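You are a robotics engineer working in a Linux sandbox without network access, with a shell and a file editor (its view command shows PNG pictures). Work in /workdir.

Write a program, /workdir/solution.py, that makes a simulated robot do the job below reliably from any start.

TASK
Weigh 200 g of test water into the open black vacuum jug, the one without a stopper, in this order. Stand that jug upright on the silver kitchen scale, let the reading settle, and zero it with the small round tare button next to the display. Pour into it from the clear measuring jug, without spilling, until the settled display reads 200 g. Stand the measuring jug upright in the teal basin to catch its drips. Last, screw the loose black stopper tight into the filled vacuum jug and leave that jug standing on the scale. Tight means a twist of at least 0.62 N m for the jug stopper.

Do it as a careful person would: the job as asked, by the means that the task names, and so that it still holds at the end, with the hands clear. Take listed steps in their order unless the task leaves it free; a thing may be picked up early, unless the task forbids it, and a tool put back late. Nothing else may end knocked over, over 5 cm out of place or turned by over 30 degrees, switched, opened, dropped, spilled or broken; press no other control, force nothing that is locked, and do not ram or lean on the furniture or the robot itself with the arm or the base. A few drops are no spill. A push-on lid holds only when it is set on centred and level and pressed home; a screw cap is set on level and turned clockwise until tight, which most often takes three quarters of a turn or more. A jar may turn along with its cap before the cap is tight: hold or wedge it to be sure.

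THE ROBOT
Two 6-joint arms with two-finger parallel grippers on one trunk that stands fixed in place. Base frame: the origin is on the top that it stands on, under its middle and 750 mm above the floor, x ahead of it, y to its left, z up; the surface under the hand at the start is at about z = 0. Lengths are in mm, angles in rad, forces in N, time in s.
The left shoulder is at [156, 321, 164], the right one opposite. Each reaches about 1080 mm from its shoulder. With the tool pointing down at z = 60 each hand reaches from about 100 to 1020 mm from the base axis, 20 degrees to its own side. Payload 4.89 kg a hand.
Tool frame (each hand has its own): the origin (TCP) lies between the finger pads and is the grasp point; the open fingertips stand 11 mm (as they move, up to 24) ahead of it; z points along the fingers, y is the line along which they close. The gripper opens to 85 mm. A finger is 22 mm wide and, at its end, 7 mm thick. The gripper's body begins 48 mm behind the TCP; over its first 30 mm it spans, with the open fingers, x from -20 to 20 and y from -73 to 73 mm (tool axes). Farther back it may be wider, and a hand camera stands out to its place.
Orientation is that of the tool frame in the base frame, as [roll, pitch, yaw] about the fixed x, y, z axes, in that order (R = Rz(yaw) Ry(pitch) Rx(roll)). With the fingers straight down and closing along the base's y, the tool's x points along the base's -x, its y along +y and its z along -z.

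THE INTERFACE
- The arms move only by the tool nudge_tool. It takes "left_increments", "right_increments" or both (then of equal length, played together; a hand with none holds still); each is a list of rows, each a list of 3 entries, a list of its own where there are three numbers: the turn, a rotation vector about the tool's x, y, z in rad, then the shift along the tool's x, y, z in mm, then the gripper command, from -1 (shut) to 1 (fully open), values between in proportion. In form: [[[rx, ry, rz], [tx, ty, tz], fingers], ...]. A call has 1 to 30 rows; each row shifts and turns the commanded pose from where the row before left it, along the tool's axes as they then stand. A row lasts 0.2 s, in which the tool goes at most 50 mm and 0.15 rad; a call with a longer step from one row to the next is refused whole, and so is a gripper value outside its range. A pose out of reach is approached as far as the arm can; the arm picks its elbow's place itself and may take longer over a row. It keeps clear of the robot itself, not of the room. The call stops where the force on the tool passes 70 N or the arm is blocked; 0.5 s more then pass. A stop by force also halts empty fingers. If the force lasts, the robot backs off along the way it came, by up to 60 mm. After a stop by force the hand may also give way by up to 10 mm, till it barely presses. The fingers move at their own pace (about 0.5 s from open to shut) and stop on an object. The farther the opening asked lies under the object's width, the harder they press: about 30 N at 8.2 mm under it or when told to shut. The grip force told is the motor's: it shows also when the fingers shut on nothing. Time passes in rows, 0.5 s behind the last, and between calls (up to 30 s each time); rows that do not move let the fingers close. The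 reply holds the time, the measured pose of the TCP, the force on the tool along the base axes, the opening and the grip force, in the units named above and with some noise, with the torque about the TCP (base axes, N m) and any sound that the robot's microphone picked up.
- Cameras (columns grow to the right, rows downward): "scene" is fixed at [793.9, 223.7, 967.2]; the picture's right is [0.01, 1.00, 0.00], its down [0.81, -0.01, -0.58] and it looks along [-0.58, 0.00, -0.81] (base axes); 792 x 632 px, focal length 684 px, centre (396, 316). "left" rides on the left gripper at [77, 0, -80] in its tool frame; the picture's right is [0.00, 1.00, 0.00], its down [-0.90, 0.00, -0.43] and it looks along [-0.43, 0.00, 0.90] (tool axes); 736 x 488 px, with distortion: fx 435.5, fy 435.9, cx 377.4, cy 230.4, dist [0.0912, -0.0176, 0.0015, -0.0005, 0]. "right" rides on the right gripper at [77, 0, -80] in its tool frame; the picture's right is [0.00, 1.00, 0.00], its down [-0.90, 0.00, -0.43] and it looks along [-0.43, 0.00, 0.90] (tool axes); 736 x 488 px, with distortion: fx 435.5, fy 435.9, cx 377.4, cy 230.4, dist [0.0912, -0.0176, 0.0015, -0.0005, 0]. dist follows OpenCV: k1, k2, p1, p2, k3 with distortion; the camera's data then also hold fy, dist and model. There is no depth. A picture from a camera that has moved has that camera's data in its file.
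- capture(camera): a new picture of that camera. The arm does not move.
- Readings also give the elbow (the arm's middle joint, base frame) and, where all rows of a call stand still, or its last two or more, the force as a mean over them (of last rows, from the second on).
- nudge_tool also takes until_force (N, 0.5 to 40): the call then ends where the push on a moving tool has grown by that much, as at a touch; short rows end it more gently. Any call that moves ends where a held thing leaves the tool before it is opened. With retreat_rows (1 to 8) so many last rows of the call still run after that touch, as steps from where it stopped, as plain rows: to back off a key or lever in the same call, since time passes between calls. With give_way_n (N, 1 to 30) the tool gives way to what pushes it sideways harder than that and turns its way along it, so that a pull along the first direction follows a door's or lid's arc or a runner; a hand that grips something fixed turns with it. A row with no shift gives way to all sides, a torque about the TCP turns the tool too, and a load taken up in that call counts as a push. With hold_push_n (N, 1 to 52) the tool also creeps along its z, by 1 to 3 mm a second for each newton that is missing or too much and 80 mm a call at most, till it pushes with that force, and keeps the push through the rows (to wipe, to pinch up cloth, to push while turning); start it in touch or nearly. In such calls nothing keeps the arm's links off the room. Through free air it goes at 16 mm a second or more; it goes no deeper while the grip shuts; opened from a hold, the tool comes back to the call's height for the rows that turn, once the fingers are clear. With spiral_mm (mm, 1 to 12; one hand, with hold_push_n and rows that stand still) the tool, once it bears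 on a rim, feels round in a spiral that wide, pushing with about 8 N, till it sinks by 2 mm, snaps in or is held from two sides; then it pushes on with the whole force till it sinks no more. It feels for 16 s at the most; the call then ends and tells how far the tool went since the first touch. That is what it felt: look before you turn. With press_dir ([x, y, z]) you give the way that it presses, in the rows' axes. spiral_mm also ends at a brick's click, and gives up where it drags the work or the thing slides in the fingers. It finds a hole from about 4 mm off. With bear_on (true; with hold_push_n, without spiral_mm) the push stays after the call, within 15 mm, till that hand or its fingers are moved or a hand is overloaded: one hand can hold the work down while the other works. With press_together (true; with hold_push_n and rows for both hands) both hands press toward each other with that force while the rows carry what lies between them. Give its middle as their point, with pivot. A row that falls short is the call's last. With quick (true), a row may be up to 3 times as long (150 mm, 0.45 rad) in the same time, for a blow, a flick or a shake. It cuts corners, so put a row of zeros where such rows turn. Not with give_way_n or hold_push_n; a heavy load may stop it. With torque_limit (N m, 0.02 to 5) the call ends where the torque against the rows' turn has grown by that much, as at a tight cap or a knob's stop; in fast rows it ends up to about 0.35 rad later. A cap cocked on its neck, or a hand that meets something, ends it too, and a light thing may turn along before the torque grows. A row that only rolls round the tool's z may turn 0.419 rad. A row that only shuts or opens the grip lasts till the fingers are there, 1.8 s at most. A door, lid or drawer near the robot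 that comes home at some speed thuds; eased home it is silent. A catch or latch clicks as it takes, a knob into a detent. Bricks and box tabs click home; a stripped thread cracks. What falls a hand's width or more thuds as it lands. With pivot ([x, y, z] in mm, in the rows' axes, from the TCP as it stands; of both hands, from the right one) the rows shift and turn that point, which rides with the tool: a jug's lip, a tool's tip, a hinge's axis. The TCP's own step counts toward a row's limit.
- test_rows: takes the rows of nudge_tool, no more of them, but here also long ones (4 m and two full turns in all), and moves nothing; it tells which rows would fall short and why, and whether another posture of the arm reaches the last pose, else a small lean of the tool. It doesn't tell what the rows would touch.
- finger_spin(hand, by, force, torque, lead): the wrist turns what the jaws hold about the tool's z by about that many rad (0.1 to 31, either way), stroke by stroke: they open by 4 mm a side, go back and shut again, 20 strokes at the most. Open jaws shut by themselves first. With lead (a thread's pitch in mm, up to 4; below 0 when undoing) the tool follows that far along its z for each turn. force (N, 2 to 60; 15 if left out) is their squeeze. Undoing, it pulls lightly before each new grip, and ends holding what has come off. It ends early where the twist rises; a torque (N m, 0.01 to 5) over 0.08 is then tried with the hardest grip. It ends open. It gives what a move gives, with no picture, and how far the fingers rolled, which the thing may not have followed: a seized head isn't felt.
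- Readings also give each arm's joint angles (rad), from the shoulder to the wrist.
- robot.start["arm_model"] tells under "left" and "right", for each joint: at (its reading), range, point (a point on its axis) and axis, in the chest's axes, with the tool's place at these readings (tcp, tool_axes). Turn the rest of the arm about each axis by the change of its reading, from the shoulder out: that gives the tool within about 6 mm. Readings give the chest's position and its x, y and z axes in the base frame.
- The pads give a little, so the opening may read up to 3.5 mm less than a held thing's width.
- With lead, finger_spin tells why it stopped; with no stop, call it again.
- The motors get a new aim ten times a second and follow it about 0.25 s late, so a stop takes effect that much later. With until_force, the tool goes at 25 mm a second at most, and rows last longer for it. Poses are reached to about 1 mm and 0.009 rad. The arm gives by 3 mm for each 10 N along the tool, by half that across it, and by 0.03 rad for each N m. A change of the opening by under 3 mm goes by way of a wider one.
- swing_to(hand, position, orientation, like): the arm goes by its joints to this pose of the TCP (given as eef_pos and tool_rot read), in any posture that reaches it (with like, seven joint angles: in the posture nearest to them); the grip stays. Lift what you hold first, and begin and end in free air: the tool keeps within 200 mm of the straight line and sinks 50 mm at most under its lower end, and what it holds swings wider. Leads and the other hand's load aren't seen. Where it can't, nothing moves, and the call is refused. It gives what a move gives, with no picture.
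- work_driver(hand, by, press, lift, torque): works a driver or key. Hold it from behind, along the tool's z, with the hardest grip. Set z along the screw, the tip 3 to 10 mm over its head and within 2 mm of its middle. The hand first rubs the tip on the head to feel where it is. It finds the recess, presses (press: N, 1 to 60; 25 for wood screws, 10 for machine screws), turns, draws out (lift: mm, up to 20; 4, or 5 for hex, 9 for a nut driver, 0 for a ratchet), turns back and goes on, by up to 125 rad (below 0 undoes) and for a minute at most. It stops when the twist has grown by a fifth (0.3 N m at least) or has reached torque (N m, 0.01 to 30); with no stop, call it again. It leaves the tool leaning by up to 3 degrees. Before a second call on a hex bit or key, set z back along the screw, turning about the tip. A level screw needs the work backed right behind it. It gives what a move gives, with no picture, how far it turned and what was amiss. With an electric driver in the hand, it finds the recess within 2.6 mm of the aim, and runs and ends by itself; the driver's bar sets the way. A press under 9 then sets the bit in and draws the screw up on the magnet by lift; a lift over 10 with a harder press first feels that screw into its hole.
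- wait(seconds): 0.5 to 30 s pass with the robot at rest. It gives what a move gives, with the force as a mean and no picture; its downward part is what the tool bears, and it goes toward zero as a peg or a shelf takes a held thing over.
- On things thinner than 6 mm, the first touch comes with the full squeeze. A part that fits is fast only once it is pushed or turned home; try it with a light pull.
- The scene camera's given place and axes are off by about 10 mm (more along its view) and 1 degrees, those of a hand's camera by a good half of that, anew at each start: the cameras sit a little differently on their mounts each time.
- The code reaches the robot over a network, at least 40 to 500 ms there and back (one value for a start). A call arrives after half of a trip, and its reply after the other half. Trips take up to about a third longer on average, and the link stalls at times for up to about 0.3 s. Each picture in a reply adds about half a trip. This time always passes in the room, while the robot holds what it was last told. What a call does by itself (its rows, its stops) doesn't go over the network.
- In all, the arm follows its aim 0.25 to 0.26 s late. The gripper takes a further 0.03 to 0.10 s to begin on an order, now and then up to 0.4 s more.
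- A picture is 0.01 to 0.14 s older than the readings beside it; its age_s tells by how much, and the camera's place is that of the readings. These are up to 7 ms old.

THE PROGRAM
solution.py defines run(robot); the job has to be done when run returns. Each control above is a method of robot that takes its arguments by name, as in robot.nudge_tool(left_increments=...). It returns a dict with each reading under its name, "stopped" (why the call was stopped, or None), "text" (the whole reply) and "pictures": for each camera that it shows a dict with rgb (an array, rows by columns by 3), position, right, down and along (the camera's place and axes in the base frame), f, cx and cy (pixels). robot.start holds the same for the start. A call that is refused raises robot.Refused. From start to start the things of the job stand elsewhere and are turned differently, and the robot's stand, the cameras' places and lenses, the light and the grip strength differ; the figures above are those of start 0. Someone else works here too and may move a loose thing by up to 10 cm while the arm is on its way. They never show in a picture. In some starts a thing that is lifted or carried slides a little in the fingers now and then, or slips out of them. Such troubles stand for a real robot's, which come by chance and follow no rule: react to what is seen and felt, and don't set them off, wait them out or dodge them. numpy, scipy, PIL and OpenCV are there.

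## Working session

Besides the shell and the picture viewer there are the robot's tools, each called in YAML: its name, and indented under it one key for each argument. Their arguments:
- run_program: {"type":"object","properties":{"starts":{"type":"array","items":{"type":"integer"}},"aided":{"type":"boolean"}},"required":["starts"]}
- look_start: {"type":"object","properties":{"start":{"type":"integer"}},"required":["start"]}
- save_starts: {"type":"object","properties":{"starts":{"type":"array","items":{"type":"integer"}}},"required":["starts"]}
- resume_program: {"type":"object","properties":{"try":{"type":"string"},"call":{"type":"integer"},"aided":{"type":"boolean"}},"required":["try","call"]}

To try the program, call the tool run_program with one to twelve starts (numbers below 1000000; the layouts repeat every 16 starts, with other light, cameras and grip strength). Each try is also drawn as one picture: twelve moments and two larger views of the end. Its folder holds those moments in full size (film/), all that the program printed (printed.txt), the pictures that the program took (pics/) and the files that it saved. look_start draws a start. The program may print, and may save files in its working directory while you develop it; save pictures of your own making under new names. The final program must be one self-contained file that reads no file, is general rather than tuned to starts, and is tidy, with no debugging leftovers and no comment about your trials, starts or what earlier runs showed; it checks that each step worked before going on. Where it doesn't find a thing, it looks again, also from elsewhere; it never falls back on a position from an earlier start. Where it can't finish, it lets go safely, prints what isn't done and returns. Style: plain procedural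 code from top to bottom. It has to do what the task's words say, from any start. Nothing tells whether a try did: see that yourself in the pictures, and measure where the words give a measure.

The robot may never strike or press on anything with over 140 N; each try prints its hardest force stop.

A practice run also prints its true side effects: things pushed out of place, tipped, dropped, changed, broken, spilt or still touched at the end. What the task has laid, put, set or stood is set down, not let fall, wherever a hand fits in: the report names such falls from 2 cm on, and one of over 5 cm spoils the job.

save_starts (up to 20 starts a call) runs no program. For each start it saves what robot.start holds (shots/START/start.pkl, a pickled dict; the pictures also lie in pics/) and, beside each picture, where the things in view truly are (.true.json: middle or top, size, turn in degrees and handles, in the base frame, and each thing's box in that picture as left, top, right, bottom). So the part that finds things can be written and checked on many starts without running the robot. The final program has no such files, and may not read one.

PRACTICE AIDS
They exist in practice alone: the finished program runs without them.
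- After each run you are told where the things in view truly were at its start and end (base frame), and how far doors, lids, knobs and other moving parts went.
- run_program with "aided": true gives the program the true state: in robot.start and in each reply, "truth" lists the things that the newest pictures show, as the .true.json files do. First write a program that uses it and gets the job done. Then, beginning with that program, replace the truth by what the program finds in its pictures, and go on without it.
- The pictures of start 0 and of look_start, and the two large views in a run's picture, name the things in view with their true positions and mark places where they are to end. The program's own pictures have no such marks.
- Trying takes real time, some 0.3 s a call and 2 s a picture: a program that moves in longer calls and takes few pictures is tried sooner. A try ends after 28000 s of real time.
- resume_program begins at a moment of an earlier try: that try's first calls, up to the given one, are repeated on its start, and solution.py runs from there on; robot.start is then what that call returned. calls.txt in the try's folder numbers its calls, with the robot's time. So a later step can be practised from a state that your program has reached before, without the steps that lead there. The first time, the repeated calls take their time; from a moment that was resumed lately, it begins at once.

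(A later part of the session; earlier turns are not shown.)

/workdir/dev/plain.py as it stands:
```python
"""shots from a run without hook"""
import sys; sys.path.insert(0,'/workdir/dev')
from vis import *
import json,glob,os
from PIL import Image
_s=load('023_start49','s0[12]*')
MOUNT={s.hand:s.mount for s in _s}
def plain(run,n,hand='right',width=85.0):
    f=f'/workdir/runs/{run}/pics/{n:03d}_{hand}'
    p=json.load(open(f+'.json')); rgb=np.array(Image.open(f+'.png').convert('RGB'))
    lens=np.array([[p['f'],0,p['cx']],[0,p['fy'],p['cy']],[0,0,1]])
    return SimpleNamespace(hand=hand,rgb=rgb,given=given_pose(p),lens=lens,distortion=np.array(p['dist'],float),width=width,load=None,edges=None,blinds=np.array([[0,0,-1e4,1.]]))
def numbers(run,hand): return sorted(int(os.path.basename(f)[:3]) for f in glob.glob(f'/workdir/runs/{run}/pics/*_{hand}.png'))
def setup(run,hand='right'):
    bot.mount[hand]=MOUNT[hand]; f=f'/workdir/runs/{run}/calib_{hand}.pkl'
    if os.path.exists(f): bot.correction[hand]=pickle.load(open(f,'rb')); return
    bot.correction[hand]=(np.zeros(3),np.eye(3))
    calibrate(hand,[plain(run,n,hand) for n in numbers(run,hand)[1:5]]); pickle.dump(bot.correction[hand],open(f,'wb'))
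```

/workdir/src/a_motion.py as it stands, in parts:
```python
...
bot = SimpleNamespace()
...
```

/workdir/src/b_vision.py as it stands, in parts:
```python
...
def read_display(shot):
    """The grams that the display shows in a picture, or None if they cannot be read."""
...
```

```bash
cd /workdir; grep -n "^def follow" -A75 src/a_motion.py; cat dev/hook_log.py; cat dev/exp13.py; cat dev/build.sh
```

```text
419:def follow(hand, poses, **options):
420-    """Play the poses, one a row. Tells why the arm stopped early, or None."""
421-    for first in range(0, len(poses), 30):
422-        start, part = bot.aim[hand], poses[first:first + 30]
423-        bot.reply = bot.robot.nudge_tool(**increments(hand, part), **options)
424-        last = bot.aim[hand] = part[-1]
425-        if "out of reach" in bot.reply["text"]:
426-            bot.aim[hand] = measured(hand)
427-            raise Setback(f"the {hand} arm fell short")
428-        if bot.reply["stopped"] or "hold_push_n" in options:
429-            straight = np.allclose(start[1], last[1], atol=1e-4) and "hold_push_n" not in options
430-            bot.aim[hand] = (measured(hand)[0], last[1]) if straight else measured(hand)
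431-        if bot.reply["stopped"]:
432-            return bot.reply["stopped"]
433-    return None
434-
435-
436-def go(hand, poses):
437-    """Play poses that lie in free air."""
438-    why = follow(hand, poses)
439-    if why:
440-        raise Setback(f"the {hand} arm was stopped on its way ({why})")
441-
442-
443-def move(hand, pose, **pace):
444-    go(hand, sweep(bot.aim[hand], pose, **pace))
445-
446-
447-def feel(hand, pose, force, step=4.0):
448-    """Go straight towards the pose until the push has grown by force. Tells whether it touched."""
449-    start = bot.aim[hand][0]
450-    count = int(np.linalg.norm(pose[0] - start) / step) + 1
451-    return bool(follow(hand, [(p, pose[1]) for p in np.linspace(start, pose[0], count + 1)[1:]], until_force=force))
452-
453-
454-def trim(hand, pose, tolerance=0.8):
455-    """Correct the small error with which a pose has been reached."""
456-    for _ in range(3):
457-        wait(0.5)
458-        position, rotation = bot.aim[hand] = measured(hand)
459-        if np.linalg.norm(position - pose[0]) < tolerance and np.linalg.norm(turn_vector(rotation.T @ pose[1])) < 0.008:
460-            break
461-        move(hand, pose)
462-    bot.aim[hand] = pose
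463-
464-
465-def set_fingers(hand, opening):
466-    """Open or shut the fingers, and tell the width at which they stand."""
467-    bot.opening[hand] = opening
468-    follow(hand, [bot.aim[hand]] * 2)
469-    return width(hand)
470-
471-
472-def travel(hand, pose, least=-4.0, **pace):
473-    """Go to a pose by a way that keeps clear of everything known: straight, or up, across and down."""
474-    start, room = bot.aim[hand], obstacles()
475-    ways = [[start, pose]]
476-    for height in (280, 360, 440, 520):
477-        if height > min(start[0][2], pose[0][2]):
478-            ways.append([start] + [raised(end, max(0, height - end[0][2])) for end in (start, pose)] + [pose])
479-    middle = (start[0] + pose[0]) / 2
480-    ways += [[start, (np.array([x, middle[1], max(middle[2], 430)]), start[1]), pose] for x in (260, 380)]
481-
482-    def rate(poses):
483-        free = clearance(hand, poses[::2] + poses[-1:], room)
484-        return free if free < least or in_reach(hand, poses) else -1000.0
485-
486-    go(hand, roomiest((route(way, laps, **pace) for way in ways for laps in (0, 1)), rate, least=least))
487-
488-
489-def try_travel(hand, pose):
490-    """Travel to a pose if there is a clear way. Tells whether the hand got there."""
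491-    try:
492-        travel(hand, pose, least=min(8.0, clearance(hand, [bot.aim[hand]], obstacles()) - 3))
493-    except Setback:
494-        if bot.reply["stopped"]:


# ======== DEV HOOK (logging only; perception is the real one) ========
import sys, os, pickle, re, traceback, time as _time
bot.ocr = []; bot.q = (0, 0, (np.zeros(3), np.eye(3)))
class Peek(dict):
    def __getitem__(s, k):
        L = sys._getframe(1).f_locals
        if 'best' in L and 'fit' in L:
            bot.q = L['score'](L['best'])[1], 0, L['best']; p = carried(L['load'].pose, surface(k, 20)); bot.change = np.linalg.norm(carried(L['best'], p)-p, axis=1).max()
            if bot.q[0] < dict.__getitem__(s, k): say('LOW hold', k, bot.q[0])
        return dict.__getitem__(s, k)
GOOD_HOLD = Peek(GOOD_HOLD)
sys.stdout = open("log.txt", "w", buffering=1)
np.set_printoptions(precision=2, suppress=True, linewidth=200)
TRUE = {}
def true_place(name):
    key = {'jug': 'vacuum jug', 'measure': 'measuring jug', 'basin': 'plastic basin', 'stopper': 'jug stopper', 'scale': 'kitchen scale tare button', 'stack': 'jug base'}[name]
    t = TRUE.get(key)
    if name == 'basin' and 'basin' in TRUE: return np.r_[TRUE['basin']['top'][:2], 0, 0]
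    if t is None: return None
    c = np.array(t['centre'], float); a = radians(t.get('yaw', 0)); z = t.get('foot_top_z', [0])[0]
    if name == 'jug': return np.r_[(c+19*heading(a))[:2], z, wrap(a+pi)]
    if name == 'measure': return np.r_[(c-15*heading(a))[:2], z, a]
    if name == 'scale': return np.r_[c[:2], 0, radians(TRUE.get('kitchen scale pan', TRUE.get('kitchen scale', {'yaw': -90}))['yaw']+90)]
    return np.r_[c[:2], z if name == 'stopper' else 0, 0]
def say(*a): print('%d %.0fs' % (bot.robot.n, bot.reply['time']), *a)
def who(k=2):
    f = sys._getframe(k); L = []
    while f and len(L) < 3 and f.f_code.co_name not in ('run', '<module>'):
        if not f.f_code.co_name.startswith(('w_', '<')): L.append(f.f_code.co_name)
        f = f.f_back
    return '<'.join(L)
class Spy:
    def __init__(s, robot): s.r = robot; s.start = robot.start; s.Refused = robot.Refused; s.note(robot.start); s.n = 0
    def note(s, r):
        for t in r.get('truth', []): TRUE[t['name']] = t
        s.last = r.get('truth', [])
        return r
    def __getattr__(s, k):
        def w_call(**kw):
            s.n += 1
            r = s.note(getattr(s.r, k)(**kw))
            if r.get('stopped') and 'as much as was asked' not in r['stopped']: say('   STOP', who(), r['stopped'][:300])
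            h = [l for l in r.get('text', '').split('\n') if l.startswith('heard') or 'out of reach' in l or 'fall short' in l]
            if h: say('   ', h, who())
            return r
        return w_call
def wrapped(name):
    def deco(f):
        old = globals()[name]
        def w_f(*a, **k): return f(old, *a, **k)
        f.__code__ = f.__code__.replace(co_name='w_'+name); globals()[name] = w_f
    return deco
@wrapped('look')
def _(old, hand, *a):
    shot = old(hand, *a)
    d = dict(vars(shot)); d.update(v2=True, truth=dict(TRUE), seen=[t['name'] for t in bot.robot.last], places={n: true_place(n) for n in WORDS}, believed=dict(bot.places),
        mount=bot.mount[hand], correction=bot.correction[hand], rgb=cv2.imencode('.png', shot.rgb)[1], load=shot.load and dict(vars(shot.load)), tilt=getattr(bot, 'tilt', 0))
    w = who().split('<'); f = sys._getframe(2); nm = f.f_locals.get('name', '')
    pickle.dump(d, open('s%03d_%s_%s.pkl' % (bot.robot.n, hand[0], '_'.join([w[0], nm] if nm else w[:2])), 'wb'))
    return shot
@wrapped('calibrate')
def _(old, hand, shots):
    old(hand, shots); say('calib', hand, len(shots), bot.correction[hand][0], 500*turn_vector(bot.correction[hand][1]))
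@wrapped('best_place')
def _(old, name, shots, last=None, reach=None):
    p, q = old(name, shots, last, reach); t = true_place(name); e = ''
    if t is not None:
        e = p-t; e[3] = np.degrees(wrap(e[3])) if name in ('jug', 'measure', 'scale') else 0; e = 'err %s' % np.round(e, 1)
    say('place', name, who(), len(shots), reach, np.round(np.r_[p[:3], np.degrees(p[3])], 1), 'q %.2f' % q, e, 'LOW' if q < GOOD_FIT[name] else '')
    return p, q
@wrapped('check_load')
def _(old, hand, *a, **k):
    c = old(hand, *a, **k); l = bot.load[hand]; P = compose(measured(hand), l.pose); t = TRUE.get(WORDS[l.name] if l.name != 'stopper' else 'jug stopper'); e = ''
    if t: e = 'err %s tilt %.1f true %s' % (np.round(carried(P, {'measure': (15, 0, 72.5), 'jug': (19, 0, 100), 'stopper': (0, 0, 16.5)}[l.name])-t['centre'], 1), np.degrees(np.arccos(min(1, P[1][2, 2]))), t['tilt'])
    say('load', l.name, who(), 'change %.1f%s' % (bot.change, '' if c else '-'), 'q %.2f' % bot.q[0], np.round(bot.q[2][0], 1), '%.1f' % np.degrees(turn_vector(bot.q[2][1])[1]), 'w', width(hand), e)
    return c
@wrapped('grams_shown')
def _(old):
    g = old(); say('grams', g, 'tilt %.2f' % getattr(bot, 'tilt', 0), 'brink %.2f' % bot.brink, 'real %.2f' % (np.degrees(np.arccos(min(1, compose(measured('right'), bot.load['right'].pose)[1][2, 2]))) if bot.load['right'] else 0), 'ocr', np.round(bot.ocr[-1][1:], 2) if bot.ocr else '')
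    return g
@wrapped('set_fingers')
def _(old, hand, o):
    w = old(hand, o)
    if o == SHUT: say('shut', hand, who(), w, reading(hand, 'force'))
    return w
@wrapped('weight')
def _(old, hand):
    w = old(hand); say('weight', hand, w); return w
@wrapped('feel')
def _(old, hand, pose, *a):
    r = old(hand, pose, *a)
    if r: say('touch', hand, who(), measured(hand)[0], 'short by', measured(hand)[0]-pose[0], reading(hand, 'force'))
    return r
@wrapped('trim')
def _(old, hand, pose, *a):
    n, e0 = bot.robot.n, measured(hand)[0]-bot.aim[hand][0]; old(hand, pose, *a)
    if TRIMLOG: say('trim', who(), bot.robot.n-n, e0, measured(hand)[0]-pose[0])
@wrapped('follow')
def _(old, hand, poses, **k):
    r = old(hand, poses, **k)
    if np.linalg.norm(measured(hand)[0]-bot.aim[hand][0]) > 8 or (r and 'as much as was asked' not in r): say('   OFF', who(), len(poses), measured(hand)[0], bot.aim[hand][0], joint_angles(hand), [l for l in bot.reply.get('text', '').split('\n') if not l.startswith(('left_', 'right_', 'chest', 'time', 'truth'))][:4])
    if 'torque_limit' in k: say('turn q7 %.2f' % joint_angles(hand)[6], measured(hand)[0]-in_mouth(0, 0)[:3]-STOPPER_GRIP*UP, reading(hand, 'force'), reading(hand, 'torque'), 'R', reading('right', 'force'), reading('right', 'torque'), 'lim %.2f' % k['torque_limit'])
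    return r
@wrapped('roomiest')
def _(old, options, rate, enough=15.0, least=-4.0):
    seen = []
    def w_r(o):
        seen.append(rate(o)); return seen[-1]
    try: return old(options, w_r, enough, least)
    finally:
        if max(seen) < enough or len(seen) > 14: say('   room', who(), len(seen), '%.0f' % max(seen))
TRIMLOG = False
@wrapped('run')
def _(old, robot):
    try: old(Spy(robot))
    except Exception: traceback.print_exc(file=sys.stdout)
    say('end')
@wrapped('follow')
def _(old, hand, poses, **k):
    p = measured(hand)[0]; r = old(hand, poses, **k)
    if 'press_dir' in k: say('ROLL from', p, 'asked', poses[-1][0]-poses[0][0], 'went', measured(hand)[0]-p, reading(hand, 'force'), reading(hand, 'torque'), r)
    return r

# experiment: go on from the end of the pour in 026_start112
MODE = 'back'
def run(robot):
    spy = Spy(robot); now = robot.start
    spy.start = pickle.load(open('/workdir/shots/0/start.pkl', 'rb')); connect(spy); bot.reply = now
    d = pickle.load(open('/workdir/dev/state112.pkl', 'rb'))
    bot.correction, bot.places = d['correction'], d['places']
    wait(0.5)
    bot.aim = {hand: measured(hand) for hand in REST}; bot.opening['right'] = SHUT
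    bot.load['right'] = SimpleNamespace(name='measure', pose=d['load']); bot.tare_pressed = True; bot.tilt = READY_TILT
    real = check_load
    if MODE == 'late':
        calls = [0]
        def w_blind(*a, **k):
            calls[0] += 1
            return real(*a, **k) if calls[0] > 2 else 0.0
        globals()['check_load'] = w_blind
    try:
        if MODE == 'back':
            clear_hands(); look_again()
        for k in range(2):
            try:
                stand_measure_in_basin(); say('OK'); break
            except Setback as e:
                say('SETBACK', e); clear_hands(); look_again()
    except Exception: traceback.print_exc(file=sys.stdout)
    say('end')
#!/bin/bash
cd /workdir; cat src/a_motion.py src/b_vision.py src/c_job.py "$@" > solution.py; python3 -c "import ast;ast.parse(open('solution.py').read())"
```

```bash
cd /workdir/dev; cat > t_dash.py <<'E'
"""per dash: camera pitch of the right hand and the display"""
from plain import *
from scipy.spatial.transform import Rotation as Rot
def dashes(run,xy):
    setup(run,'left'); bot.places={'scale':np.array([*xy,0,0.])}
    calls=[l.split() for l in open(f'/workdir/runs/{run}/calls.txt')]
    caps=[c for c in calls if c[3]=='capture']
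    pics=sorted((n,h) for h in('left','right') for n in numbers(run,h) if n)
    rows=[]; g=None
    for (n,h),c in zip(pics,caps):
        if float(c[1])<300: continue
        if h=='left': g=read_display(plain(run,n,'left'))
        elif g is not None and 150<g<200:
            s=plain(run,n,'right'); rows.append((n,int(c[0]),float(c[1]),g,s))
    return rows
if __name__=='__main__':
    B={'033_start138':(173,80),'033_start147':(107,-2),'032_start133':(173,17),'032_start128':(173,125)}
    for run,xy in B.items():
        R=dashes(run,xy); print(run); pickle.dump([(r[:4],r[4].given) for r in R],open(f'/workdir/runs/{run}/dashes.pkl','wb'))
        for a,b in zip(R,R[1:]):
            d=Rot.from_matrix(a[4].given[1].T@b[4].given[1]).as_rotvec(degrees=True)
            print('  pic',b[0],'call',b[1],b[2],'g',b[3],np.round(d,3),np.round(b[4].given[0]-a[4].given[0],2))
E
timeout 550 python3 t_dash.py
```

```text
033_start138
  pic 272 call 239 379.9 g 185 [ 4.41 -0.17  0.15] [  0.2 -11.6   5. ]
  pic 290 call 256 399.3 g 196 [-0.13 -0.07 -0.  ] [-0.3 -0.4 -1.2]
  pic 297 call 263 409.9 g 196 [-0.23  0.03 -0.02] [0.6 0.5 0. ]
  pic 305 call 270 421.4 g 197 [-0.05  0.12  0.15] [-1.3  0.1  0. ]
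  pic 312 call 277 432.2 g 198 [-0.01  0.01  0.01] [ 0.4 -1.3 -1. ]
  pic 320 call 284 442.9 g 199 [ 0.17 -0.19 -0.26] [0.7 0.8 0.5]
  pic 327 call 291 453.3 g 199 [0.26 0.14 0.19] [-0.2 -0.1  0.2]
  pic 334 call 298 463.3 g 199 [-0.39 -0.17 -0.2 ] [ 0.6  0.4 -0.6]
  pic 342 call 305 473.5 g 199 [0.36 0.21 0.24] [-1.3 -0.3  1.6]
033_start147
  pic 371 call 332 549.7 g 175 [-0.31 -0.15 -0.14] [0.3 2.6 0.4]
  pic 382 call 343 559.5 g 189 [-0.89  0.08  0.1 ] [-0.5  1.9 -1.6]
  pic 402 call 362 577.0 g 196 [ 4.73 -0.01 -0.1 ] [  0.2 -14.2   4.1]
  pic 409 call 369 587.7 g 197 [-0.06  0.1   0.12] [ 0.  -0.2  0.1]
  pic 416 call 376 598.7 g 197 [-0.3   0.04 -0.03] [-0.3  0.1 -1.3]
  pic 424 call 383 609.2 g 198 [ 0.19 -0.13 -0.08] [0.8 0.5 0.6]
  pic 431 call 390 619.6 g 198 [0.   0.01 0.02] [ 0.1 -0.3  0.5]
  pic 438 call 397 629.9 g 198 [-0.15  0.12  0.15] [-0.3  0.  -0.1]
  pic 446 call 404 641.0 g 199 [ 0.12 -0.32 -0.21] [ 0.7 -0.4  0.3]
  pic 453 call 411 651.5 g 199 [-0.09  0.16  0.17] [-1.   0.5 -0.3]
  pic 460 call 418 662.0 g 199 [-0.04 -0.13 -0.12] [ 0.8 -0.7  0. ]
  pic 468 call 425 672.8 g 199 [ 0.22 -0.02 -0.01] [-0.1  0.1 -0.5]
  pic 475 call 432 683.4 g 199 [-0.12  0.23  0.27] [-0.5 -0.2  0.3]
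  pic 483 call 440 694.2 g 199 [-4.7  -0.15 -0.22] [ 0.1  5.5 -5.9]
  pic 491 call 448 702.7 g 199 [-2.9  -0.09 -0.13] [ 1.1  4.9 -3.1]
  pic 499 call 455 710.5 g 199 [-0.12  0.14  0.15] [-0.4 -0.9  0. ]
  pic 506 call 462 718.5 g 199 [0.27 0.06 0.04] [-0.2  0.   0.6]
  pic 513 call 469 726.3 g 199 [-0.2  -0.   -0.04] [-0.3  0.5 -0.1]
  pic 520 call 476 734.2 g 199 [0.13 0.11 0.06] [ 0.4 -0.1 -0.1]
  pic 527 call 483 742.2 g 199 [-0.04  0.01 -0.07] [-0.1  0.5  0. ]
  pic 535 call 490 750.2 g 199 [-0.22 -0.   -0.01] [-0.3 -0.3 -0.1]
  pic 542 call 497 758.9 g 199 [0.02 0.02 0.06] [-0.5  0.1 -0.2]
  pic 549 call 504 767.7 g 199 [ 0.06 -0.2  -0.26] [ 1.2 -0.3  0.9]
  pic 556 call 511 777.1 g 199 [0.   0.25 0.23] [-0.5  0.  -0.5]
  pic 564 call 518 786.3 g 199 [-0.08 -0.04 -0.02] [-0.3  0.1 -0.7]
  pic 571 call 525 796.2 g 199 [ 0.13 -0.08 -0.07] [ 0.  -0.1  0.2]
  pic 578 call 532 806.0 g 199 [-0.09  0.09  0.21] [ 0.  -0.3  0.2]
  pic 585 call 539 815.9 g 199 [-0.01 -0.14 -0.24] [ 0.2  0.2 -0.2]
032_start133
  pic 274 call 241 365.2 g 180 [-0.82 -0.    0.02] [-0.6  2.8  0.2]
  pic 289 call 256 377.4 g 192 [4.29 0.15 0.18] [ -0.2 -13.2   3.9]
  pic 295 call 261 384.6 g 192 [-4.95 -0.2  -0.24] [ 0.1 15.  -5.3]
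  pic 312 call 278 398.4 g 196 [4.52 0.06 0.15] [  0.2 -13.4   4. ]
  pic 320 call 285 408.2 g 196 [ 0.09 -0.03  0.02] [-0.3 -0.7 -0.3]
  pic 327 call 292 418.5 g 196 [ 0.11  0.24 -0.23] [-0.3 -0.1  0. ]
  pic 336 call 300 429.3 g 196 [-4.66 -0.1  -0.04] [ 1.7  4.7 -2. ]
  pic 343 call 307 438.4 g 196 [ 0.07 -0.    0.07] [-0.5 -0.3 -0.1]
  pic 350 call 314 447.3 g 196 [-0.    0.17  0.15] [ 0.1 -0.1  0. ]
  pic 358 call 321 456.6 g 196 [-0.02 -0.08 -0.11] [ 0.8 -0.3 -0.6]
  pic 365 call 328 466.5 g 196 [ 0.25 -0.   -0.08] [-1.1  0.5  1.2]
  pic 372 call 335 476.4 g 196 [-0.23  0.15  0.2 ] [ 0.1  0.  -0.2]
  pic 380 call 342 486.4 g 196 [-0.06 -0.04 -0.06] [ 0.   0.1 -0.7]
032_start128
  pic 283 call 249 362.3 g 191 [3.97 0.1  0.2 ] [ -0.2 -11.4   3.2]
  pic 288 call 254 369.3 g 191 [-4.82  0.03 -0.45] [ 0.  13.8 -5.2]
  pic 306 call 271 383.9 g 194 [4.56 0.23 0.36] [ -1.4 -12.8   4.3]
  pic 313 call 278 394.6 g 195 [ 0.04 -0.2  -0.19] [ 1.4 -0.4  0.1]
  pic 321 call 285 405.9 g 196 [-0.11 -0.03 -0.03] [-0.1  0.3 -0.5]
  pic 328 call 292 416.7 g 197 [ 0.19 -0.02 -0.04] [-0.9 -0.4  0.2]
  pic 336 call 299 426.9 g 197 [-0.33  0.04  0.04] [0.1 0.3 0.5]
  pic 343 call 306 438.1 g 197 [0.14 0.08 0.15] [-0.4  0.   0.2]
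  pic 352 call 314 449.1 g 197 [-3.51 -0.04  0.02] [ 0.6  3.3 -3.4]
  pic 359 call 321 458.8 g 197 [-0.37  0.02  0.03] [-0.1  0.1 -0.7]
  pic 366 call 328 468.4 g 197 [ 0.22 -0.09 -0.11] [ 0.  -0.5  0. ]
  pic 374 call 335 478.5 g 197 [-0.07  0.02  0.12] [0.7 0.1 0.5]
  pic 381 call 342 488.9 g 198 [-0.07 -0.24 -0.27] [ 0.  -0.3 -0.7]
  pic 388 call 349 498.7 g 198 [0.24 0.22 0.4 ] [ 0.  -0.2  0.6]
  pic 397 call 357 508.7 g 198 [-3.74 -0.12 -0.18] [ 0.   2.7 -4.1]
  pic 404 call 364 517.2 g 198 [-0.06 -0.04 -0.15] [-0.9  0.3  0.5]
  pic 411 call 371 526.0 g 198 [-0.29  0.27  0.29] [ 0.   0.4 -0.7]
  pic 420 call 379 534.6 g 198 [-2.87 -0.19 -0.42] [ 1.1  2.9 -2.9]
  pic 427 call 386 550.2 g 198 [0.33 0.13 0.29] [-0.3 -1.1  0.9]
  pic 435 call 393 565.0 g 198 [-0.05 -0.05 -0.07] [ 0.3 -0.1  0.1]
  pic 442 call 400 580.9 g 198 [-0.09 -0.02 -0.11] [-0.8 -0.3  0.2]
  pic 450 call 407 597.5 g 198 [-0.05  0.08  0.27] [ 0.5  0.3 -0.6]
  pic 457 call 414 614.1 g 198 [ 0.12 -0.01 -0.08] [-0.8  0.3  0.8]
  pic 465 call 421 631.8 g 198 [-0.03 -0.09 -0.09] [ 0.7  0.3 -0.5]
  pic 472 call 428 649.6 g 198 [-0.21 -0.04  0.  ] [-0.1 -0.2 -0.3]
  pic 480 call 435 665.0 g 198 [ 0.39 -0.01 -0.02] [-0.1 -0.4  1.1]
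  pic 487 call 442 681.7 g 198 [-0.37 -0.    0.05] [ 0.3  0.5 -1.2]
  pic 495 call 449 699.2 g 198 [ 0.31  0.01 -0.11] [-0.3 -0.2  0.7]
```

```bash
cd /workdir; grep -E "grams|load measure" runs/023_start79/log.txt | tail -75 | cut -c1-130
```

```text
271 388s grams 192 tilt 62.59 brink 62.59 real 62.63 ocr 
273 389s grams 193 tilt 62.59 brink 62.59 real 62.63 ocr 
275 391s grams 194 tilt 62.59 brink 62.59 real 62.63 ocr 
277 392s grams 194 tilt 62.59 brink 62.59 real 62.63 ocr 
279 394s grams 194 tilt 57.39 brink 62.39 real 57.42 ocr 
281 396s grams 194 tilt 57.39 brink 62.39 real 57.54 ocr 
283 398s grams 194 tilt 57.39 brink 62.39 real 57.54 ocr 
284 398s load measure re_aim<dose<pour change 1.8- q 0.61 [ 0.3 -0.  -1.2] -0.5 w 21.2 
286 405s grams 194 tilt 57.39 brink 62.39 real 57.54 ocr 
288 407s grams 194 tilt 57.39 brink 62.39 real 57.54 ocr 
290 409s grams 194 tilt 57.39 brink 62.39 real 57.54 ocr 
291 409s load measure re_aim<dose<pour change 1.1- q 0.61 [ 0.1 -0.1 -0.9] -0.2 w 21.2 
293 416s grams 195 tilt 57.39 brink 62.64 real 57.65 ocr 
295 418s grams 195 tilt 57.39 brink 62.64 real 57.65 ocr 
297 420s grams 195 tilt 57.39 brink 62.64 real 57.65 ocr 
298 420s load measure re_aim<dose<pour change 1.2- q 0.60 [ 0.1 -0.1 -1. ] -0.2 w 21.2 
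300 427s grams 195 tilt 57.39 brink 62.84 real 57.65 ocr 
302 429s grams 195 tilt 57.39 brink 62.84 real 57.65 ocr 
304 431s grams 195 tilt 57.39 brink 62.84 real 57.65 ocr 
305 431s load measure re_aim<dose<pour change 1.2- q 0.60 [ 0.1 -0.1 -1.1] -0.1 w 21.2 
307 438s grams 195 tilt 57.39 brink 63.09 real 57.54 ocr 
309 440s grams 195 tilt 57.39 brink 63.09 real 57.54 ocr 
311 442s grams 195 tilt 57.39 brink 63.09 real 57.54 ocr 
312 442s load measure re_aim<dose<pour change 1.1- q 0.60 [ 0.1 -0.1 -1. ] 0.0 w 21.2 
314 449s grams 195 tilt 57.39 brink 63.39 real 57.53 ocr 
316 451s grams 195 tilt 57.39 brink 63.39 real 57.53 ocr 
318 453s grams 195 tilt 57.39 brink 63.39 real 57.53 ocr 
319 453s load measure re_aim<dose<pour change 1.3- q 0.60 [ 0.  -0.1 -0.9] 0.1 w 21.2 
321 461s grams 195 tilt 57.39 brink 63.74 real 57.65 ocr 
323 463s grams 195 tilt 57.39 brink 63.74 real 57.65 ocr 
325 464s grams 195 tilt 57.39 brink 63.74 real 57.65 ocr 
326 464s load measure re_aim<dose<pour change 2.3- q 0.60 [-0.9 -0.1 -0.1] 0.9 w 21.2 
328 473s grams 197 tilt 57.39 brink 64.14 real 57.76 ocr 
330 474s grams 197 tilt 57.39 brink 64.14 real 57.76 ocr 
332 476s grams 197 tilt 57.39 brink 64.14 real 57.76 ocr 
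333 476s load measure re_aim<dose<pour change 3.0- q 0.60 [-1.4 -0.2  0.6] 1.4 w 21.2 
335 484s grams 197 tilt 57.39 brink 64.14 real 57.54 ocr 
337 486s grams 197 tilt 57.39 brink 64.14 real 57.54 ocr 
339 487s grams 197 tilt 57.39 brink 64.14 real 57.54 ocr 
340 487s load measure re_aim<dose<pour change 2.9- q 0.60 [-1.  -0.1 -0. ] 1.2 w 21.2 
342 496s grams 197 tilt 57.39 brink 64.39 real 57.65 ocr 
344 497s grams 197 tilt 57.39 brink 64.39 real 57.65 ocr 
346 499s grams 197 tilt 57.39 brink 64.39 real 57.65 ocr 
347 499s load measure re_aim<dose<pour change 3.3- q 0.60 [-1.5 -0.2  0.5] 1.6 w 21.2 
349 507s grams 198 tilt 57.39 brink 64.69 real 57.54 ocr 
351 509s grams 198 tilt 57.39 brink 64.69 real 57.54 ocr 
353 511s grams 198 tilt 57.39 brink 64.69 real 57.54 ocr 
354 511s load measure re_aim<dose<pour change 3.9- q 0.60 [-1.7 -0.2  0.8] 1.9 w 21.2 
356 518s grams 198 tilt 57.39 brink 64.69 real 57.42 ocr 
358 520s grams 198 tilt 57.39 brink 64.69 real 57.42 ocr 
360 522s grams 198 tilt 57.39 brink 64.69 real 57.42 ocr 
361 522s load measure re_aim<dose<pour change 3.8- q 0.61 [-1.6 -0.2  0.6] 1.8 w 21.2 
363 530s grams 198 tilt 57.39 brink 64.94 real 57.53 ocr 
365 532s grams 198 tilt 57.39 brink 64.94 real 57.53 ocr 
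367 534s grams 198 tilt 57.39 brink 64.94 real 57.53 ocr 
368 534s load measure re_aim<dose<pour change 4.0- q 0.61 [-1.5 -0.2  0.4] 1.8 w 21.2 
370 542s grams 198 tilt 57.39 brink 65.24 real 57.42 ocr 
372 544s grams 198 tilt 57.39 brink 65.24 real 57.54 ocr 
374 546s grams 198 tilt 57.39 brink 65.24 real 57.54 ocr 
375 546s load measure re_aim<dose<pour change 4.5- q 0.61 [-1.5 -0.1  0.5] 1.9 w 21.2 
377 554s grams 199 tilt 57.39 brink 65.59 real 57.53 ocr 
379 556s grams 199 tilt 57.39 brink 65.59 real 57.65 ocr 
381 558s grams 199 tilt 57.39 brink 65.59 real 57.65 ocr 
382 558s load measure re_aim<dose<pour change 4.2- q 0.60 [-1.4 -0.2  0.2] 1.8 w 21.2 
384 565s grams 199 tilt 57.39 brink 65.59 real 57.48 ocr 
386 567s grams 199 tilt 57.39 brink 65.59 real 57.59 ocr 
388 569s grams 199 tilt 57.39 brink 65.59 real 57.59 ocr 
389 569s load measure re_aim<dose<pour change 5.1- q 0.60 [-1.7 -0.1  0.6] 2.2 w 21.2 
391 577s grams 200 tilt 57.39 brink 65.84 real 57.42 ocr 
393 579s grams 200 tilt 57.39 brink 65.84 real 57.53 ocr 
395 581s grams 200 tilt 57.39 brink 65.84 real 57.53 ocr 
398 588s grams 200 tilt 20.00 brink 65.84 real 20.35 ocr 
400 589s grams 200 tilt 20.00 brink 65.84 real 20.12 ocr 
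402 591s grams 200 tilt 20.00 brink 65.84 real 20.12 ocr 
410 602s load measure stand_measure_in_basin change 6.6 q 0.58 [-2.4 -0.3  1.7] 3.0 w 21.2 
```

```bash
cd /workdir; python3 - <<'E'
from PIL import Image
a=[Image.open(f'runs/033_start147/pics/{n:03d}_right.png') for n in (402,475)]+[Image.open(f'runs/033_start138/pics/{n:03d}_right.png') for n in (290,342)]
W=Image.new('RGB',(736*2,488*2))
for i,im in enumerate(a): W.paste(im,(736*(i%2),488*(i//2)))
W.save('dev/dash_views.png')
E
grep -n "^def load_likeness" -B2 -A45 src/b_vision.py; grep -n "^def polish" -A18 src/b_vision.py; grep -n "MEASURE_" src/a_motion.py
```

```text
400-
401-
402:def load_likeness(name, shot, pose, blur=0.0):
403-    """The likeness of a thing in the fingers. Water distorts the measuring jug's foot, so its rim and ticks tell."""
404-    if name != "measure":
405-        return likeness(name, [shot], pose, blur)
406-    rim = np.vstack([with_tangents(ring(radius, MEASURE_LIP[2], 2)) for radius in MEASURE_RIM])
407-    wall, ink = tick_pattern()
408-    red, green, _ = cv2.split(np.log(sample(shot, shot.rgb, carried(pose, wall)) + np.float32(20)))
409-    redness = red - green
410-    ridges = np.clip(redness[5:-5] - np.maximum(redness[:-10], redness[10:]), 0, 0.12)
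411-    ticks = correlation(*(cv2.GaussianBlur(image, (0, 0), 0.7 + blur) for image in (ridges, ink)))
412-    score = ticks[0, 0] + edge_marks(shot, rim, pose, blur / 2)[0] / (0.5 * len(rim))
413-    return score, score / 2
414-
415-
416-def check_load(hand, settle=0.7, ignore=0.0):
417-    """See how a load lies in the fingers, where it may slide or swing. Tells the change in mm, if over those to ignore.
418-
419-    The right camera judges the left hand's load too, but from afar only its height and tilt.
420-    """
421-    load, shot = bot.load[hand], look("right", settle)
422-    shot.load = None
423-    if hand == "right":
424-        tool, freedoms, shifts = tool_pose(shot), [0, 1, 2, 4], (0, -4, 4, -8, 8)
425-    else:
426-        tool, freedoms, shifts = measured(hand), [2, 4], (0,)
427-
428-    def score(slide, blur=0.0):
429-        return load_likeness(load.name, shot, compose(compose(tool, slide), load.pose), blur)
430-
431-    def fit(angles, count):
432-        slides = [(np.array([x, 0.0, z]), turn([0, a, 0])) for x in shifts for z in (0, -4, 4, 8, 12) for a in angles]
433-        slides = slides[:1] + sorted(slides, key=lambda slide: -score(slide, 3.0)[0])[:count]
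434-        return max((polish(score, slide, freedoms) for slide in slides), key=score)
435-
436-    best = fit((0, -0.05, 0.05, -0.1, 0.1, -0.16, 0.16), 3)
437-    if load.name == "measure" and (score(best)[1] < SURE_HOLD or np.linalg.norm(turn_vector(best[1])) > 0.12):
438-        best = max(best, fit(np.arange(-0.95, 1.0, 0.06), 6), key=score)
439-    if score(best)[1] < GOOD_HOLD[load.name]:
440-        raise Setback(f"the {WORDS[load.name]} does not lie in the fingers as it should")
441-    points = carried(load.pose, surface(load.name, 20))
442-    change = np.linalg.norm(carried(best, points) - points, axis=1).max()
443-    if change <= ignore:
444-        return 0.0
445-    load.pose = compose(best, load.pose)
446-    return change
447-
261:def polish(score, pose, freedoms, blurs=(2.0, 0.0)):
262-    """The best scoring pose near the given one. The freedoms are its own shifts (0 to 2) and turns (3 to 5)."""
263-    def changed(amounts):
264-        change = np.zeros(6)
265-        change[freedoms] = amounts
266-        return compose(pose, (change[:3], turn(change[3:] / 80)))
267-
268-    amounts = np.zeros(len(freedoms))
269-    for blur in blurs:
270-        simplex = amounts + np.vstack([np.zeros(len(freedoms)), np.eye(len(freedoms)) * (blur + 0.8)])
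271-        options = {"initial_simplex": simplex, "xatol": 0.1 + blur / 5, "fatol": np.inf, "maxfev": 40 * len(freedoms)}
272-        amounts = minimize(lambda a: -score(changed(a), blur)[0], amounts, method="Nelder-Mead", options=options).x
273-    return changed(amounts)
274-
275-
276-def ring_peaks(name, shots, grid, count):
277-    """The places of a grid at which the pictures best show a thing's rings."""
278-    step, votes = grid[1, 0, 0] - grid[0, 0, 0], 0
279-    for radius, height in RINGS[name][:2]:
81:MEASURE_LIP = np.array([-71.0, 0.0, 145.0])
82:MEASURE_HINGE = np.array([74.0, 0.0, 131.0])  # it swings about this point between the pads
83:MEASURE_FOOT, MEASURE_RIM = 48.5, (58.0, 59.9)
219:        parts.append([(-JUG_SPOUT, 0, JUG_TOP)] if name == "jug" else [MEASURE_LIP])
```

View /workdir/dev/dash_views.png

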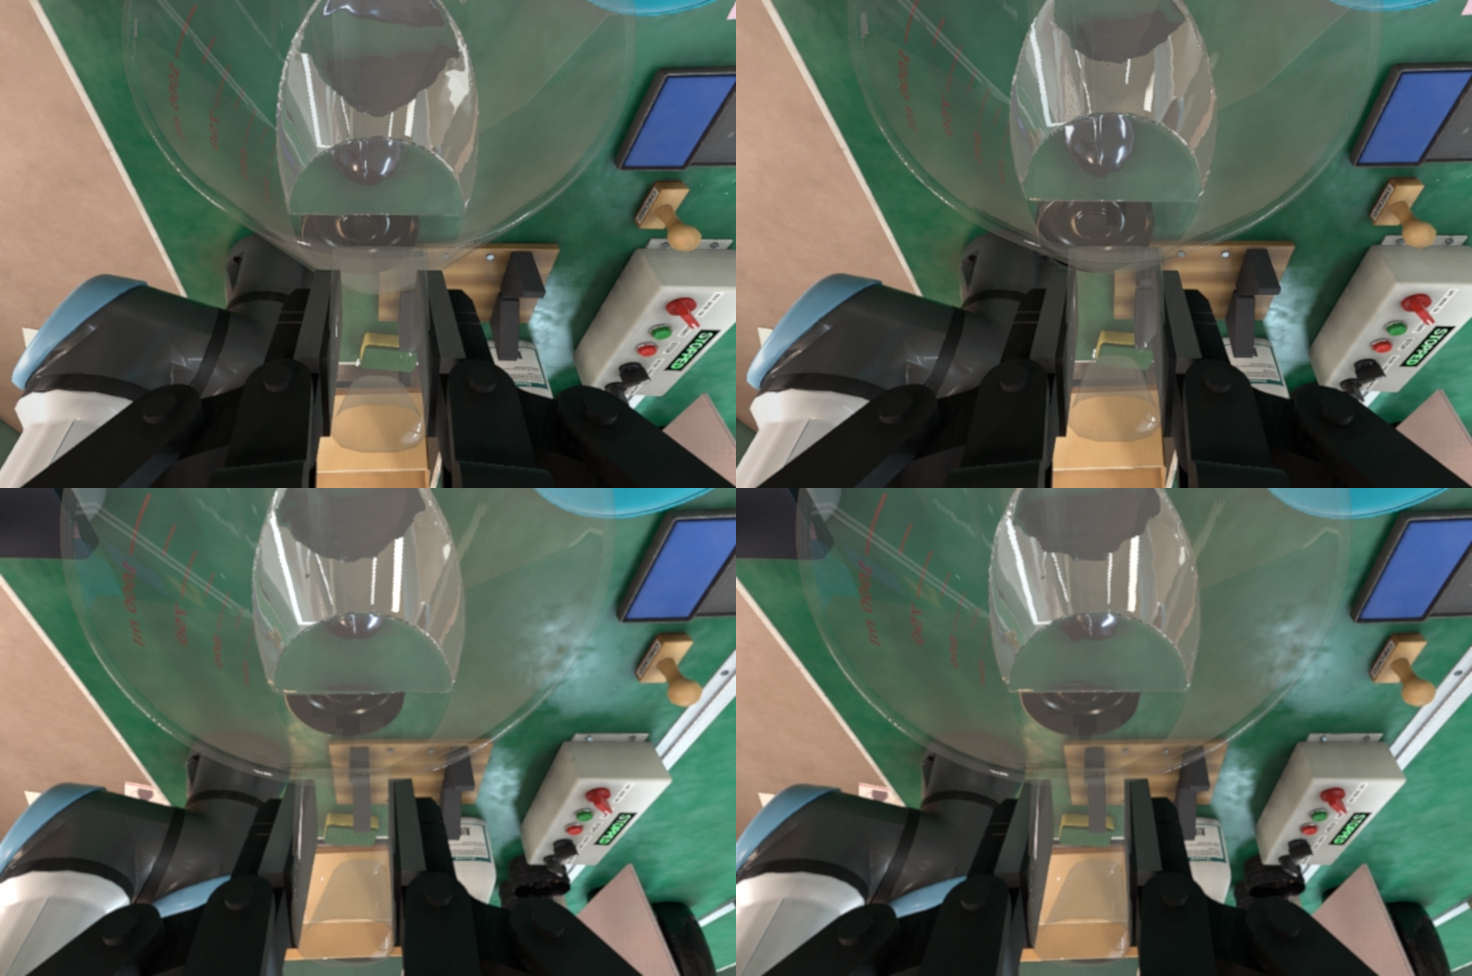

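```bash
cd /workdir/dev; cat t_swing.py | head -30; cat vis.py | head -30; grep -n "^def tool_pose" -A8 ../src/b_vision.py; grep -n "^def look\b" -A25 ../src/b_vision.py;  grep -n "^def look(" -A25 ../src/b_vision.py; grep -n "^def edge_marks" -A32 ../src/b_vision.py; grep -n "^def connect" -A22 ../src/*.py
```

```text
from plain import *
grasp=(np.array([77.,0,122]),tool_axes(pi,radians(35),0)); nominal=inverse(grasp)
def fit(s,wide=True):
    tool=tool_pose(s)
    def score(sl,blur=0.0): return load_likeness('measure',s,compose(compose(tool,sl),nominal),blur)
    sl=[(np.array([x,0.,z]),turn([0,a,0])) for x in range(-24,25,6) for z in range(-12,37,6) for a in np.arange(-0.8,0.81,0.08)]
    sl=sorted(sl,key=lambda a:-score(a,3.0)[0])[:6]
    best=max((polish(score,a,[0,1,2,4]) for a in sl),key=score)
    return best,score(best)[1],compose(compose(tool,best),nominal)
if __name__=='__main__':
  ims=[]
  for run,ns in (('026_start112',[199,205,250,305,336,351,370,371,383]),('026_start125',[216,228,458,477,478,495,587,593])):
    setup(run)
    for n in ns:
        s=plain(run,n,width=21.); t=time.time(); b,q,P=fit(s)
        print(run,n,'slide',b[0],'rot %.1f'%np.degrees(turn_vector(b[1])[1]),'q %.2f'%q,'tilt %.1f'%tilt_of(P),'foot',P[0],'TCP in jug',inverse(compose(b,nominal))[0],'%.1fs'%(time.time()-t))
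        if n in (370,383,495,478):
            L=outline('measure',seen_from(P,camera(s)[0])); c,r,i=project(s,carried(P,L[:,:3])); im=s.rgb.copy()
            for x,y in zip(c[i],r[i]): cv2.circle(im,(int(x),int(y)),1,(255,0,0),-1)
            ims.append(im)
  Image.fromarray(np.vstack([np.hstack(ims[:2]),np.hstack(ims[2:4])])).save('/tmp/fit.png')
import sys; sys.path.insert(0,'/workdir/dev')
from data import *
import data,time
DEBUG=False
exec(open('/workdir/src/a_motion.py').read()); exec(open('/workdir/src/b_vision.py').read())
np.set_printoptions(precision=2,suppress=True,linewidth=200)
bot.correction={}; bot.mount={}; bot.places={}
def use(s):
    bot.correction[s.hand]=s.correction; bot.mount[s.hand]=s.mount; bot.places=dict(s.believed); return s
def load(run,pat='s*'):
    S=data.shots(run,pat)
    for s in S:
        s.edges=None
        if isinstance(s.load,dict): s.load=SimpleNamespace(**s.load)
        use(s)
    return S
def draw(s,name,pose,im=None,col=(255,0,0)):
    use(s); im=s.rgb.copy() if im is None else im
    L=outline(name,seen_from(pose,camera(s)[0])); c,r,i=project(s,carried(pose,L[:,:3]))
    for x,y in zip(c[i],r[i]): cv2.circle(im,(int(round(x)),int(round(y))),1,col,-1)
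    return im
def err(p,t,name):
    d=p-t; d[3]=np.degrees(wrap(d[3])) if name in('jug','measure','scale') else 0; return d[[0,1,3]]
def true_measure(s):
    """true pose of the measuring jug from truth (tilt toward the lip assumed)"""
    t=s.truth['measuring jug']; c=np.array(t['centre'],float); h=np.array(t['handles'][0],float)
    yaw=radians(t['yaw']); R=turn(UP*yaw)@turn([0,-radians(t['tilt']),0])
    return c-R@np.array([15,0,72.5]),R
def with_blinds(s):
    """rebuild blinds for shots saved without them"""
35:def tool_pose(shot):
36-    return compose(shot.given, inverse(bot.mount[shot.hand]))
37-
38-
39-def camera(shot):
40-    return compose(shot.given, bot.correction[shot.hand])
41-
42-
43-def project(shot, points):
3:def look(hand, settle=0.7):
4-    """A new picture of a hand's camera, taken once the arm has come to rest."""
5-    if settle:
6-        wait(settle)
7-    picture = bot.robot.capture(camera=hand)["pictures"][hand]
8-    lens = np.array([[picture["f"], 0, picture["cx"]], [0, picture.get("fy", picture["f"]), picture["cy"]], [0, 0, 1]])
9-    return SimpleNamespace(hand=hand, rgb=np.ascontiguousarray(picture["rgb"]), given=given_pose(picture), lens=lens,
10-                           distortion=np.array(picture.get("dist", np.zeros(5)), float), width=width(hand),
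11-                           load=bot.load[hand], edges=None, blinds=blinds({side: joint_angles(side) for side in REST}))
12-
13-
14-def blinds(postures):
15-    """What may hide the scale, as balls: the arms in these postures, the mast's bracket and the vacuum jug."""
16-    corners = block(np.add(BRACKET[0], 8), np.add(BRACKET[1], -8))
17-    balls = [arm_balls(hand, angles)[:-3] for hand, angles in postures.items()]
18-    balls.append(np.c_[corners, np.full(len(corners), 12)])
19-    if "jug" in bot.places:
20-        pose = compose(bot.aim["left"], bot.load["left"].pose) if bot.load["left"] else frame(bot.places["jug"])
21-        spine = [(0, 0, 50, 68), (0, 0, 80, 67), (0, 0, 110, 62), (0, 0, 145, 55), (0, 0, 180, 44)]
22-        balls.append(np.array([(*carried(pose, ball[:3]), ball[3]) for ball in spine]))
23-    return np.vstack(balls)
24-
25-
26-def sight_gaps(eye, points, balls):
27-    """By how much the line of sight to each point misses the nearest ball."""
28-    rays, middles = points - eye, balls[:, :3] - eye
3:def look(hand, settle=0.7):
4-    """A new picture of a hand's camera, taken once the arm has come to rest."""
5-    if settle:
6-        wait(settle)
7-    picture = bot.robot.capture(camera=hand)["pictures"][hand]
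8-    lens = np.array([[picture["f"], 0, picture["cx"]], [0, picture.get("fy", picture["f"]), picture["cy"]], [0, 0, 1]])
9-    return SimpleNamespace(hand=hand, rgb=np.ascontiguousarray(picture["rgb"]), given=given_pose(picture), lens=lens,
10-                           distortion=np.array(picture.get("dist", np.zeros(5)), float), width=width(hand),
11-                           load=bot.load[hand], edges=None, blinds=blinds({side: joint_angles(side) for side in REST}))
12-
13-
14-def blinds(postures):
15-    """What may hide the scale, as balls: the arms in these postures, the mast's bracket and the vacuum jug."""
16-    corners = block(np.add(BRACKET[0], 8), np.add(BRACKET[1], -8))
17-    balls = [arm_balls(hand, angles)[:-3] for hand, angles in postures.items()]
18-    balls.append(np.c_[corners, np.full(len(corners), 12)])
19-    if "jug" in bot.places:
20-        pose = compose(bot.aim["left"], bot.load["left"].pose) if bot.load["left"] else frame(bot.places["jug"])
21-        spine = [(0, 0, 50, 68), (0, 0, 80, 67), (0, 0, 110, 62), (0, 0, 145, 55), (0, 0, 180, 44)]
22-        balls.append(np.array([(*carried(pose, ball[:3]), ball[3]) for ball in spine]))
23-    return np.vstack(balls)
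24-
25-
26-def sight_gaps(eye, points, balls):
27-    """By how much the line of sight to each point misses the nearest ball."""
28-    rays, middles = points - eye, balls[:, :3] - eye
241:def edge_marks(shot, lines, pose, blur, blinded=False):
242-    """How many points of the lines have an edge of the picture along them, and how many are in view.
243-
244-    A point counts the less, the more its line is foreshortened.
245-    """
246-    eye, points, tangents = camera(shot)[0], carried(pose, lines[:, :3]), lines[:, 3:] @ pose[1].T
247-    along = edges_along(shot, points, tangents, blur)
248-    seen = np.isfinite(along) & (sight_gaps(eye, points, shot.blinds) > 0 if blinded else True)
249-    along, rays = along[seen], points[seen] - eye
250-    weights = np.sqrt(np.abs(1 - (rays * tangents[seen]).sum(axis=1) ** 2 / (rays ** 2).sum(axis=1)))
251-    return np.array([weights @ (np.maximum(along.real, 0) ** 4 / (np.abs(along) + 1e-6) ** 3), weights.sum()])
252-
253-
254-def likeness(name, shots, pose, blur=0.0):
255-    """How well the pictures show the edges of a thing in this pose: in sum over what chance gives, and from 0 to 1."""
256-    outlines = [outline(name, seen_from(pose, camera(shot)[0])) for shot in shots]
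257-    hits, count = sum(edge_marks(shot, lines, pose, blur, name == "scale") for shot, lines in zip(shots, outlines))
258-    return hits - count * (0.06 if blur else 0.12), hits / max(count, 0.4 * len(outlines[-1]))
259-
260-
261-def polish(score, pose, freedoms, blurs=(2.0, 0.0)):
262-    """The best scoring pose near the given one. The freedoms are its own shifts (0 to 2) and turns (3 to 5)."""
263-    def changed(amounts):
264-        change = np.zeros(6)
265-        change[freedoms] = amounts
266-        return compose(pose, (change[:3], turn(change[3:] / 80)))
267-
268-    amounts = np.zeros(len(freedoms))
269-    for blur in blurs:
270-        simplex = amounts + np.vstack([np.zeros(len(freedoms)), np.eye(len(freedoms)) * (blur + 0.8)])
271-        options = {"initial_simplex": simplex, "xatol": 0.1 + blur / 5, "fatol": np.inf, "maxfev": 40 * len(freedoms)}
272-        amounts = minimize(lambda a: -score(changed(a), blur)[0], amounts, method="Nelder-Mead", options=options).x
273-    return changed(amounts)
../src/a_motion.py:538:def connect(robot):
../src/a_motion.py-539-    start = bot.reply = robot.start
../src/a_motion.py-540-    bot.robot = robot
../src/a_motion.py-541-    bot.arms = {hand: {key: np.array(value, float) for key, value in model.items()}
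../src/a_motion.py-542-                for hand, model in start["arm_model"].items()}
../src/a_motion.py-543-    bot.chest = np.array(start["chest axes"], float).T, np.array(start["chest position"], float)
../src/a_motion.py-544-    bot.aim = {hand: measured(hand) for hand in REST}
../src/a_motion.py-545-    bot.opening = {hand: OPEN for hand in REST}
../src/a_motion.py-546-    bot.places = {}
../src/a_motion.py-547-    bot.corner = np.array(EQUIPMENT)
../src/a_motion.py-548-    bot.aslant = None  # the vacuum jug's pose, if it leans
../src/a_motion.py-549-    bot.tare_pressed = False
../src/a_motion.py-550-    bot.brink = DRY_TILT  # the tilt at which the water is thought to begin to run
../src/a_motion.py-551-    bot.screwed = 0.0  # how far the stopper has turned freely
../src/a_motion.py-552-    bot.load = {hand: None for hand in REST}
../src/a_motion.py-553-    bot.mount = {hand: compose(inverse(bot.aim[hand]), given_pose(start["pictures"][hand])) for hand in REST}
../src/a_motion.py-554-    bot.correction = {hand: (np.zeros(3), np.eye(3)) for hand in REST}
../src/a_motion.py-555-
../src/a_motion.py-556-
```

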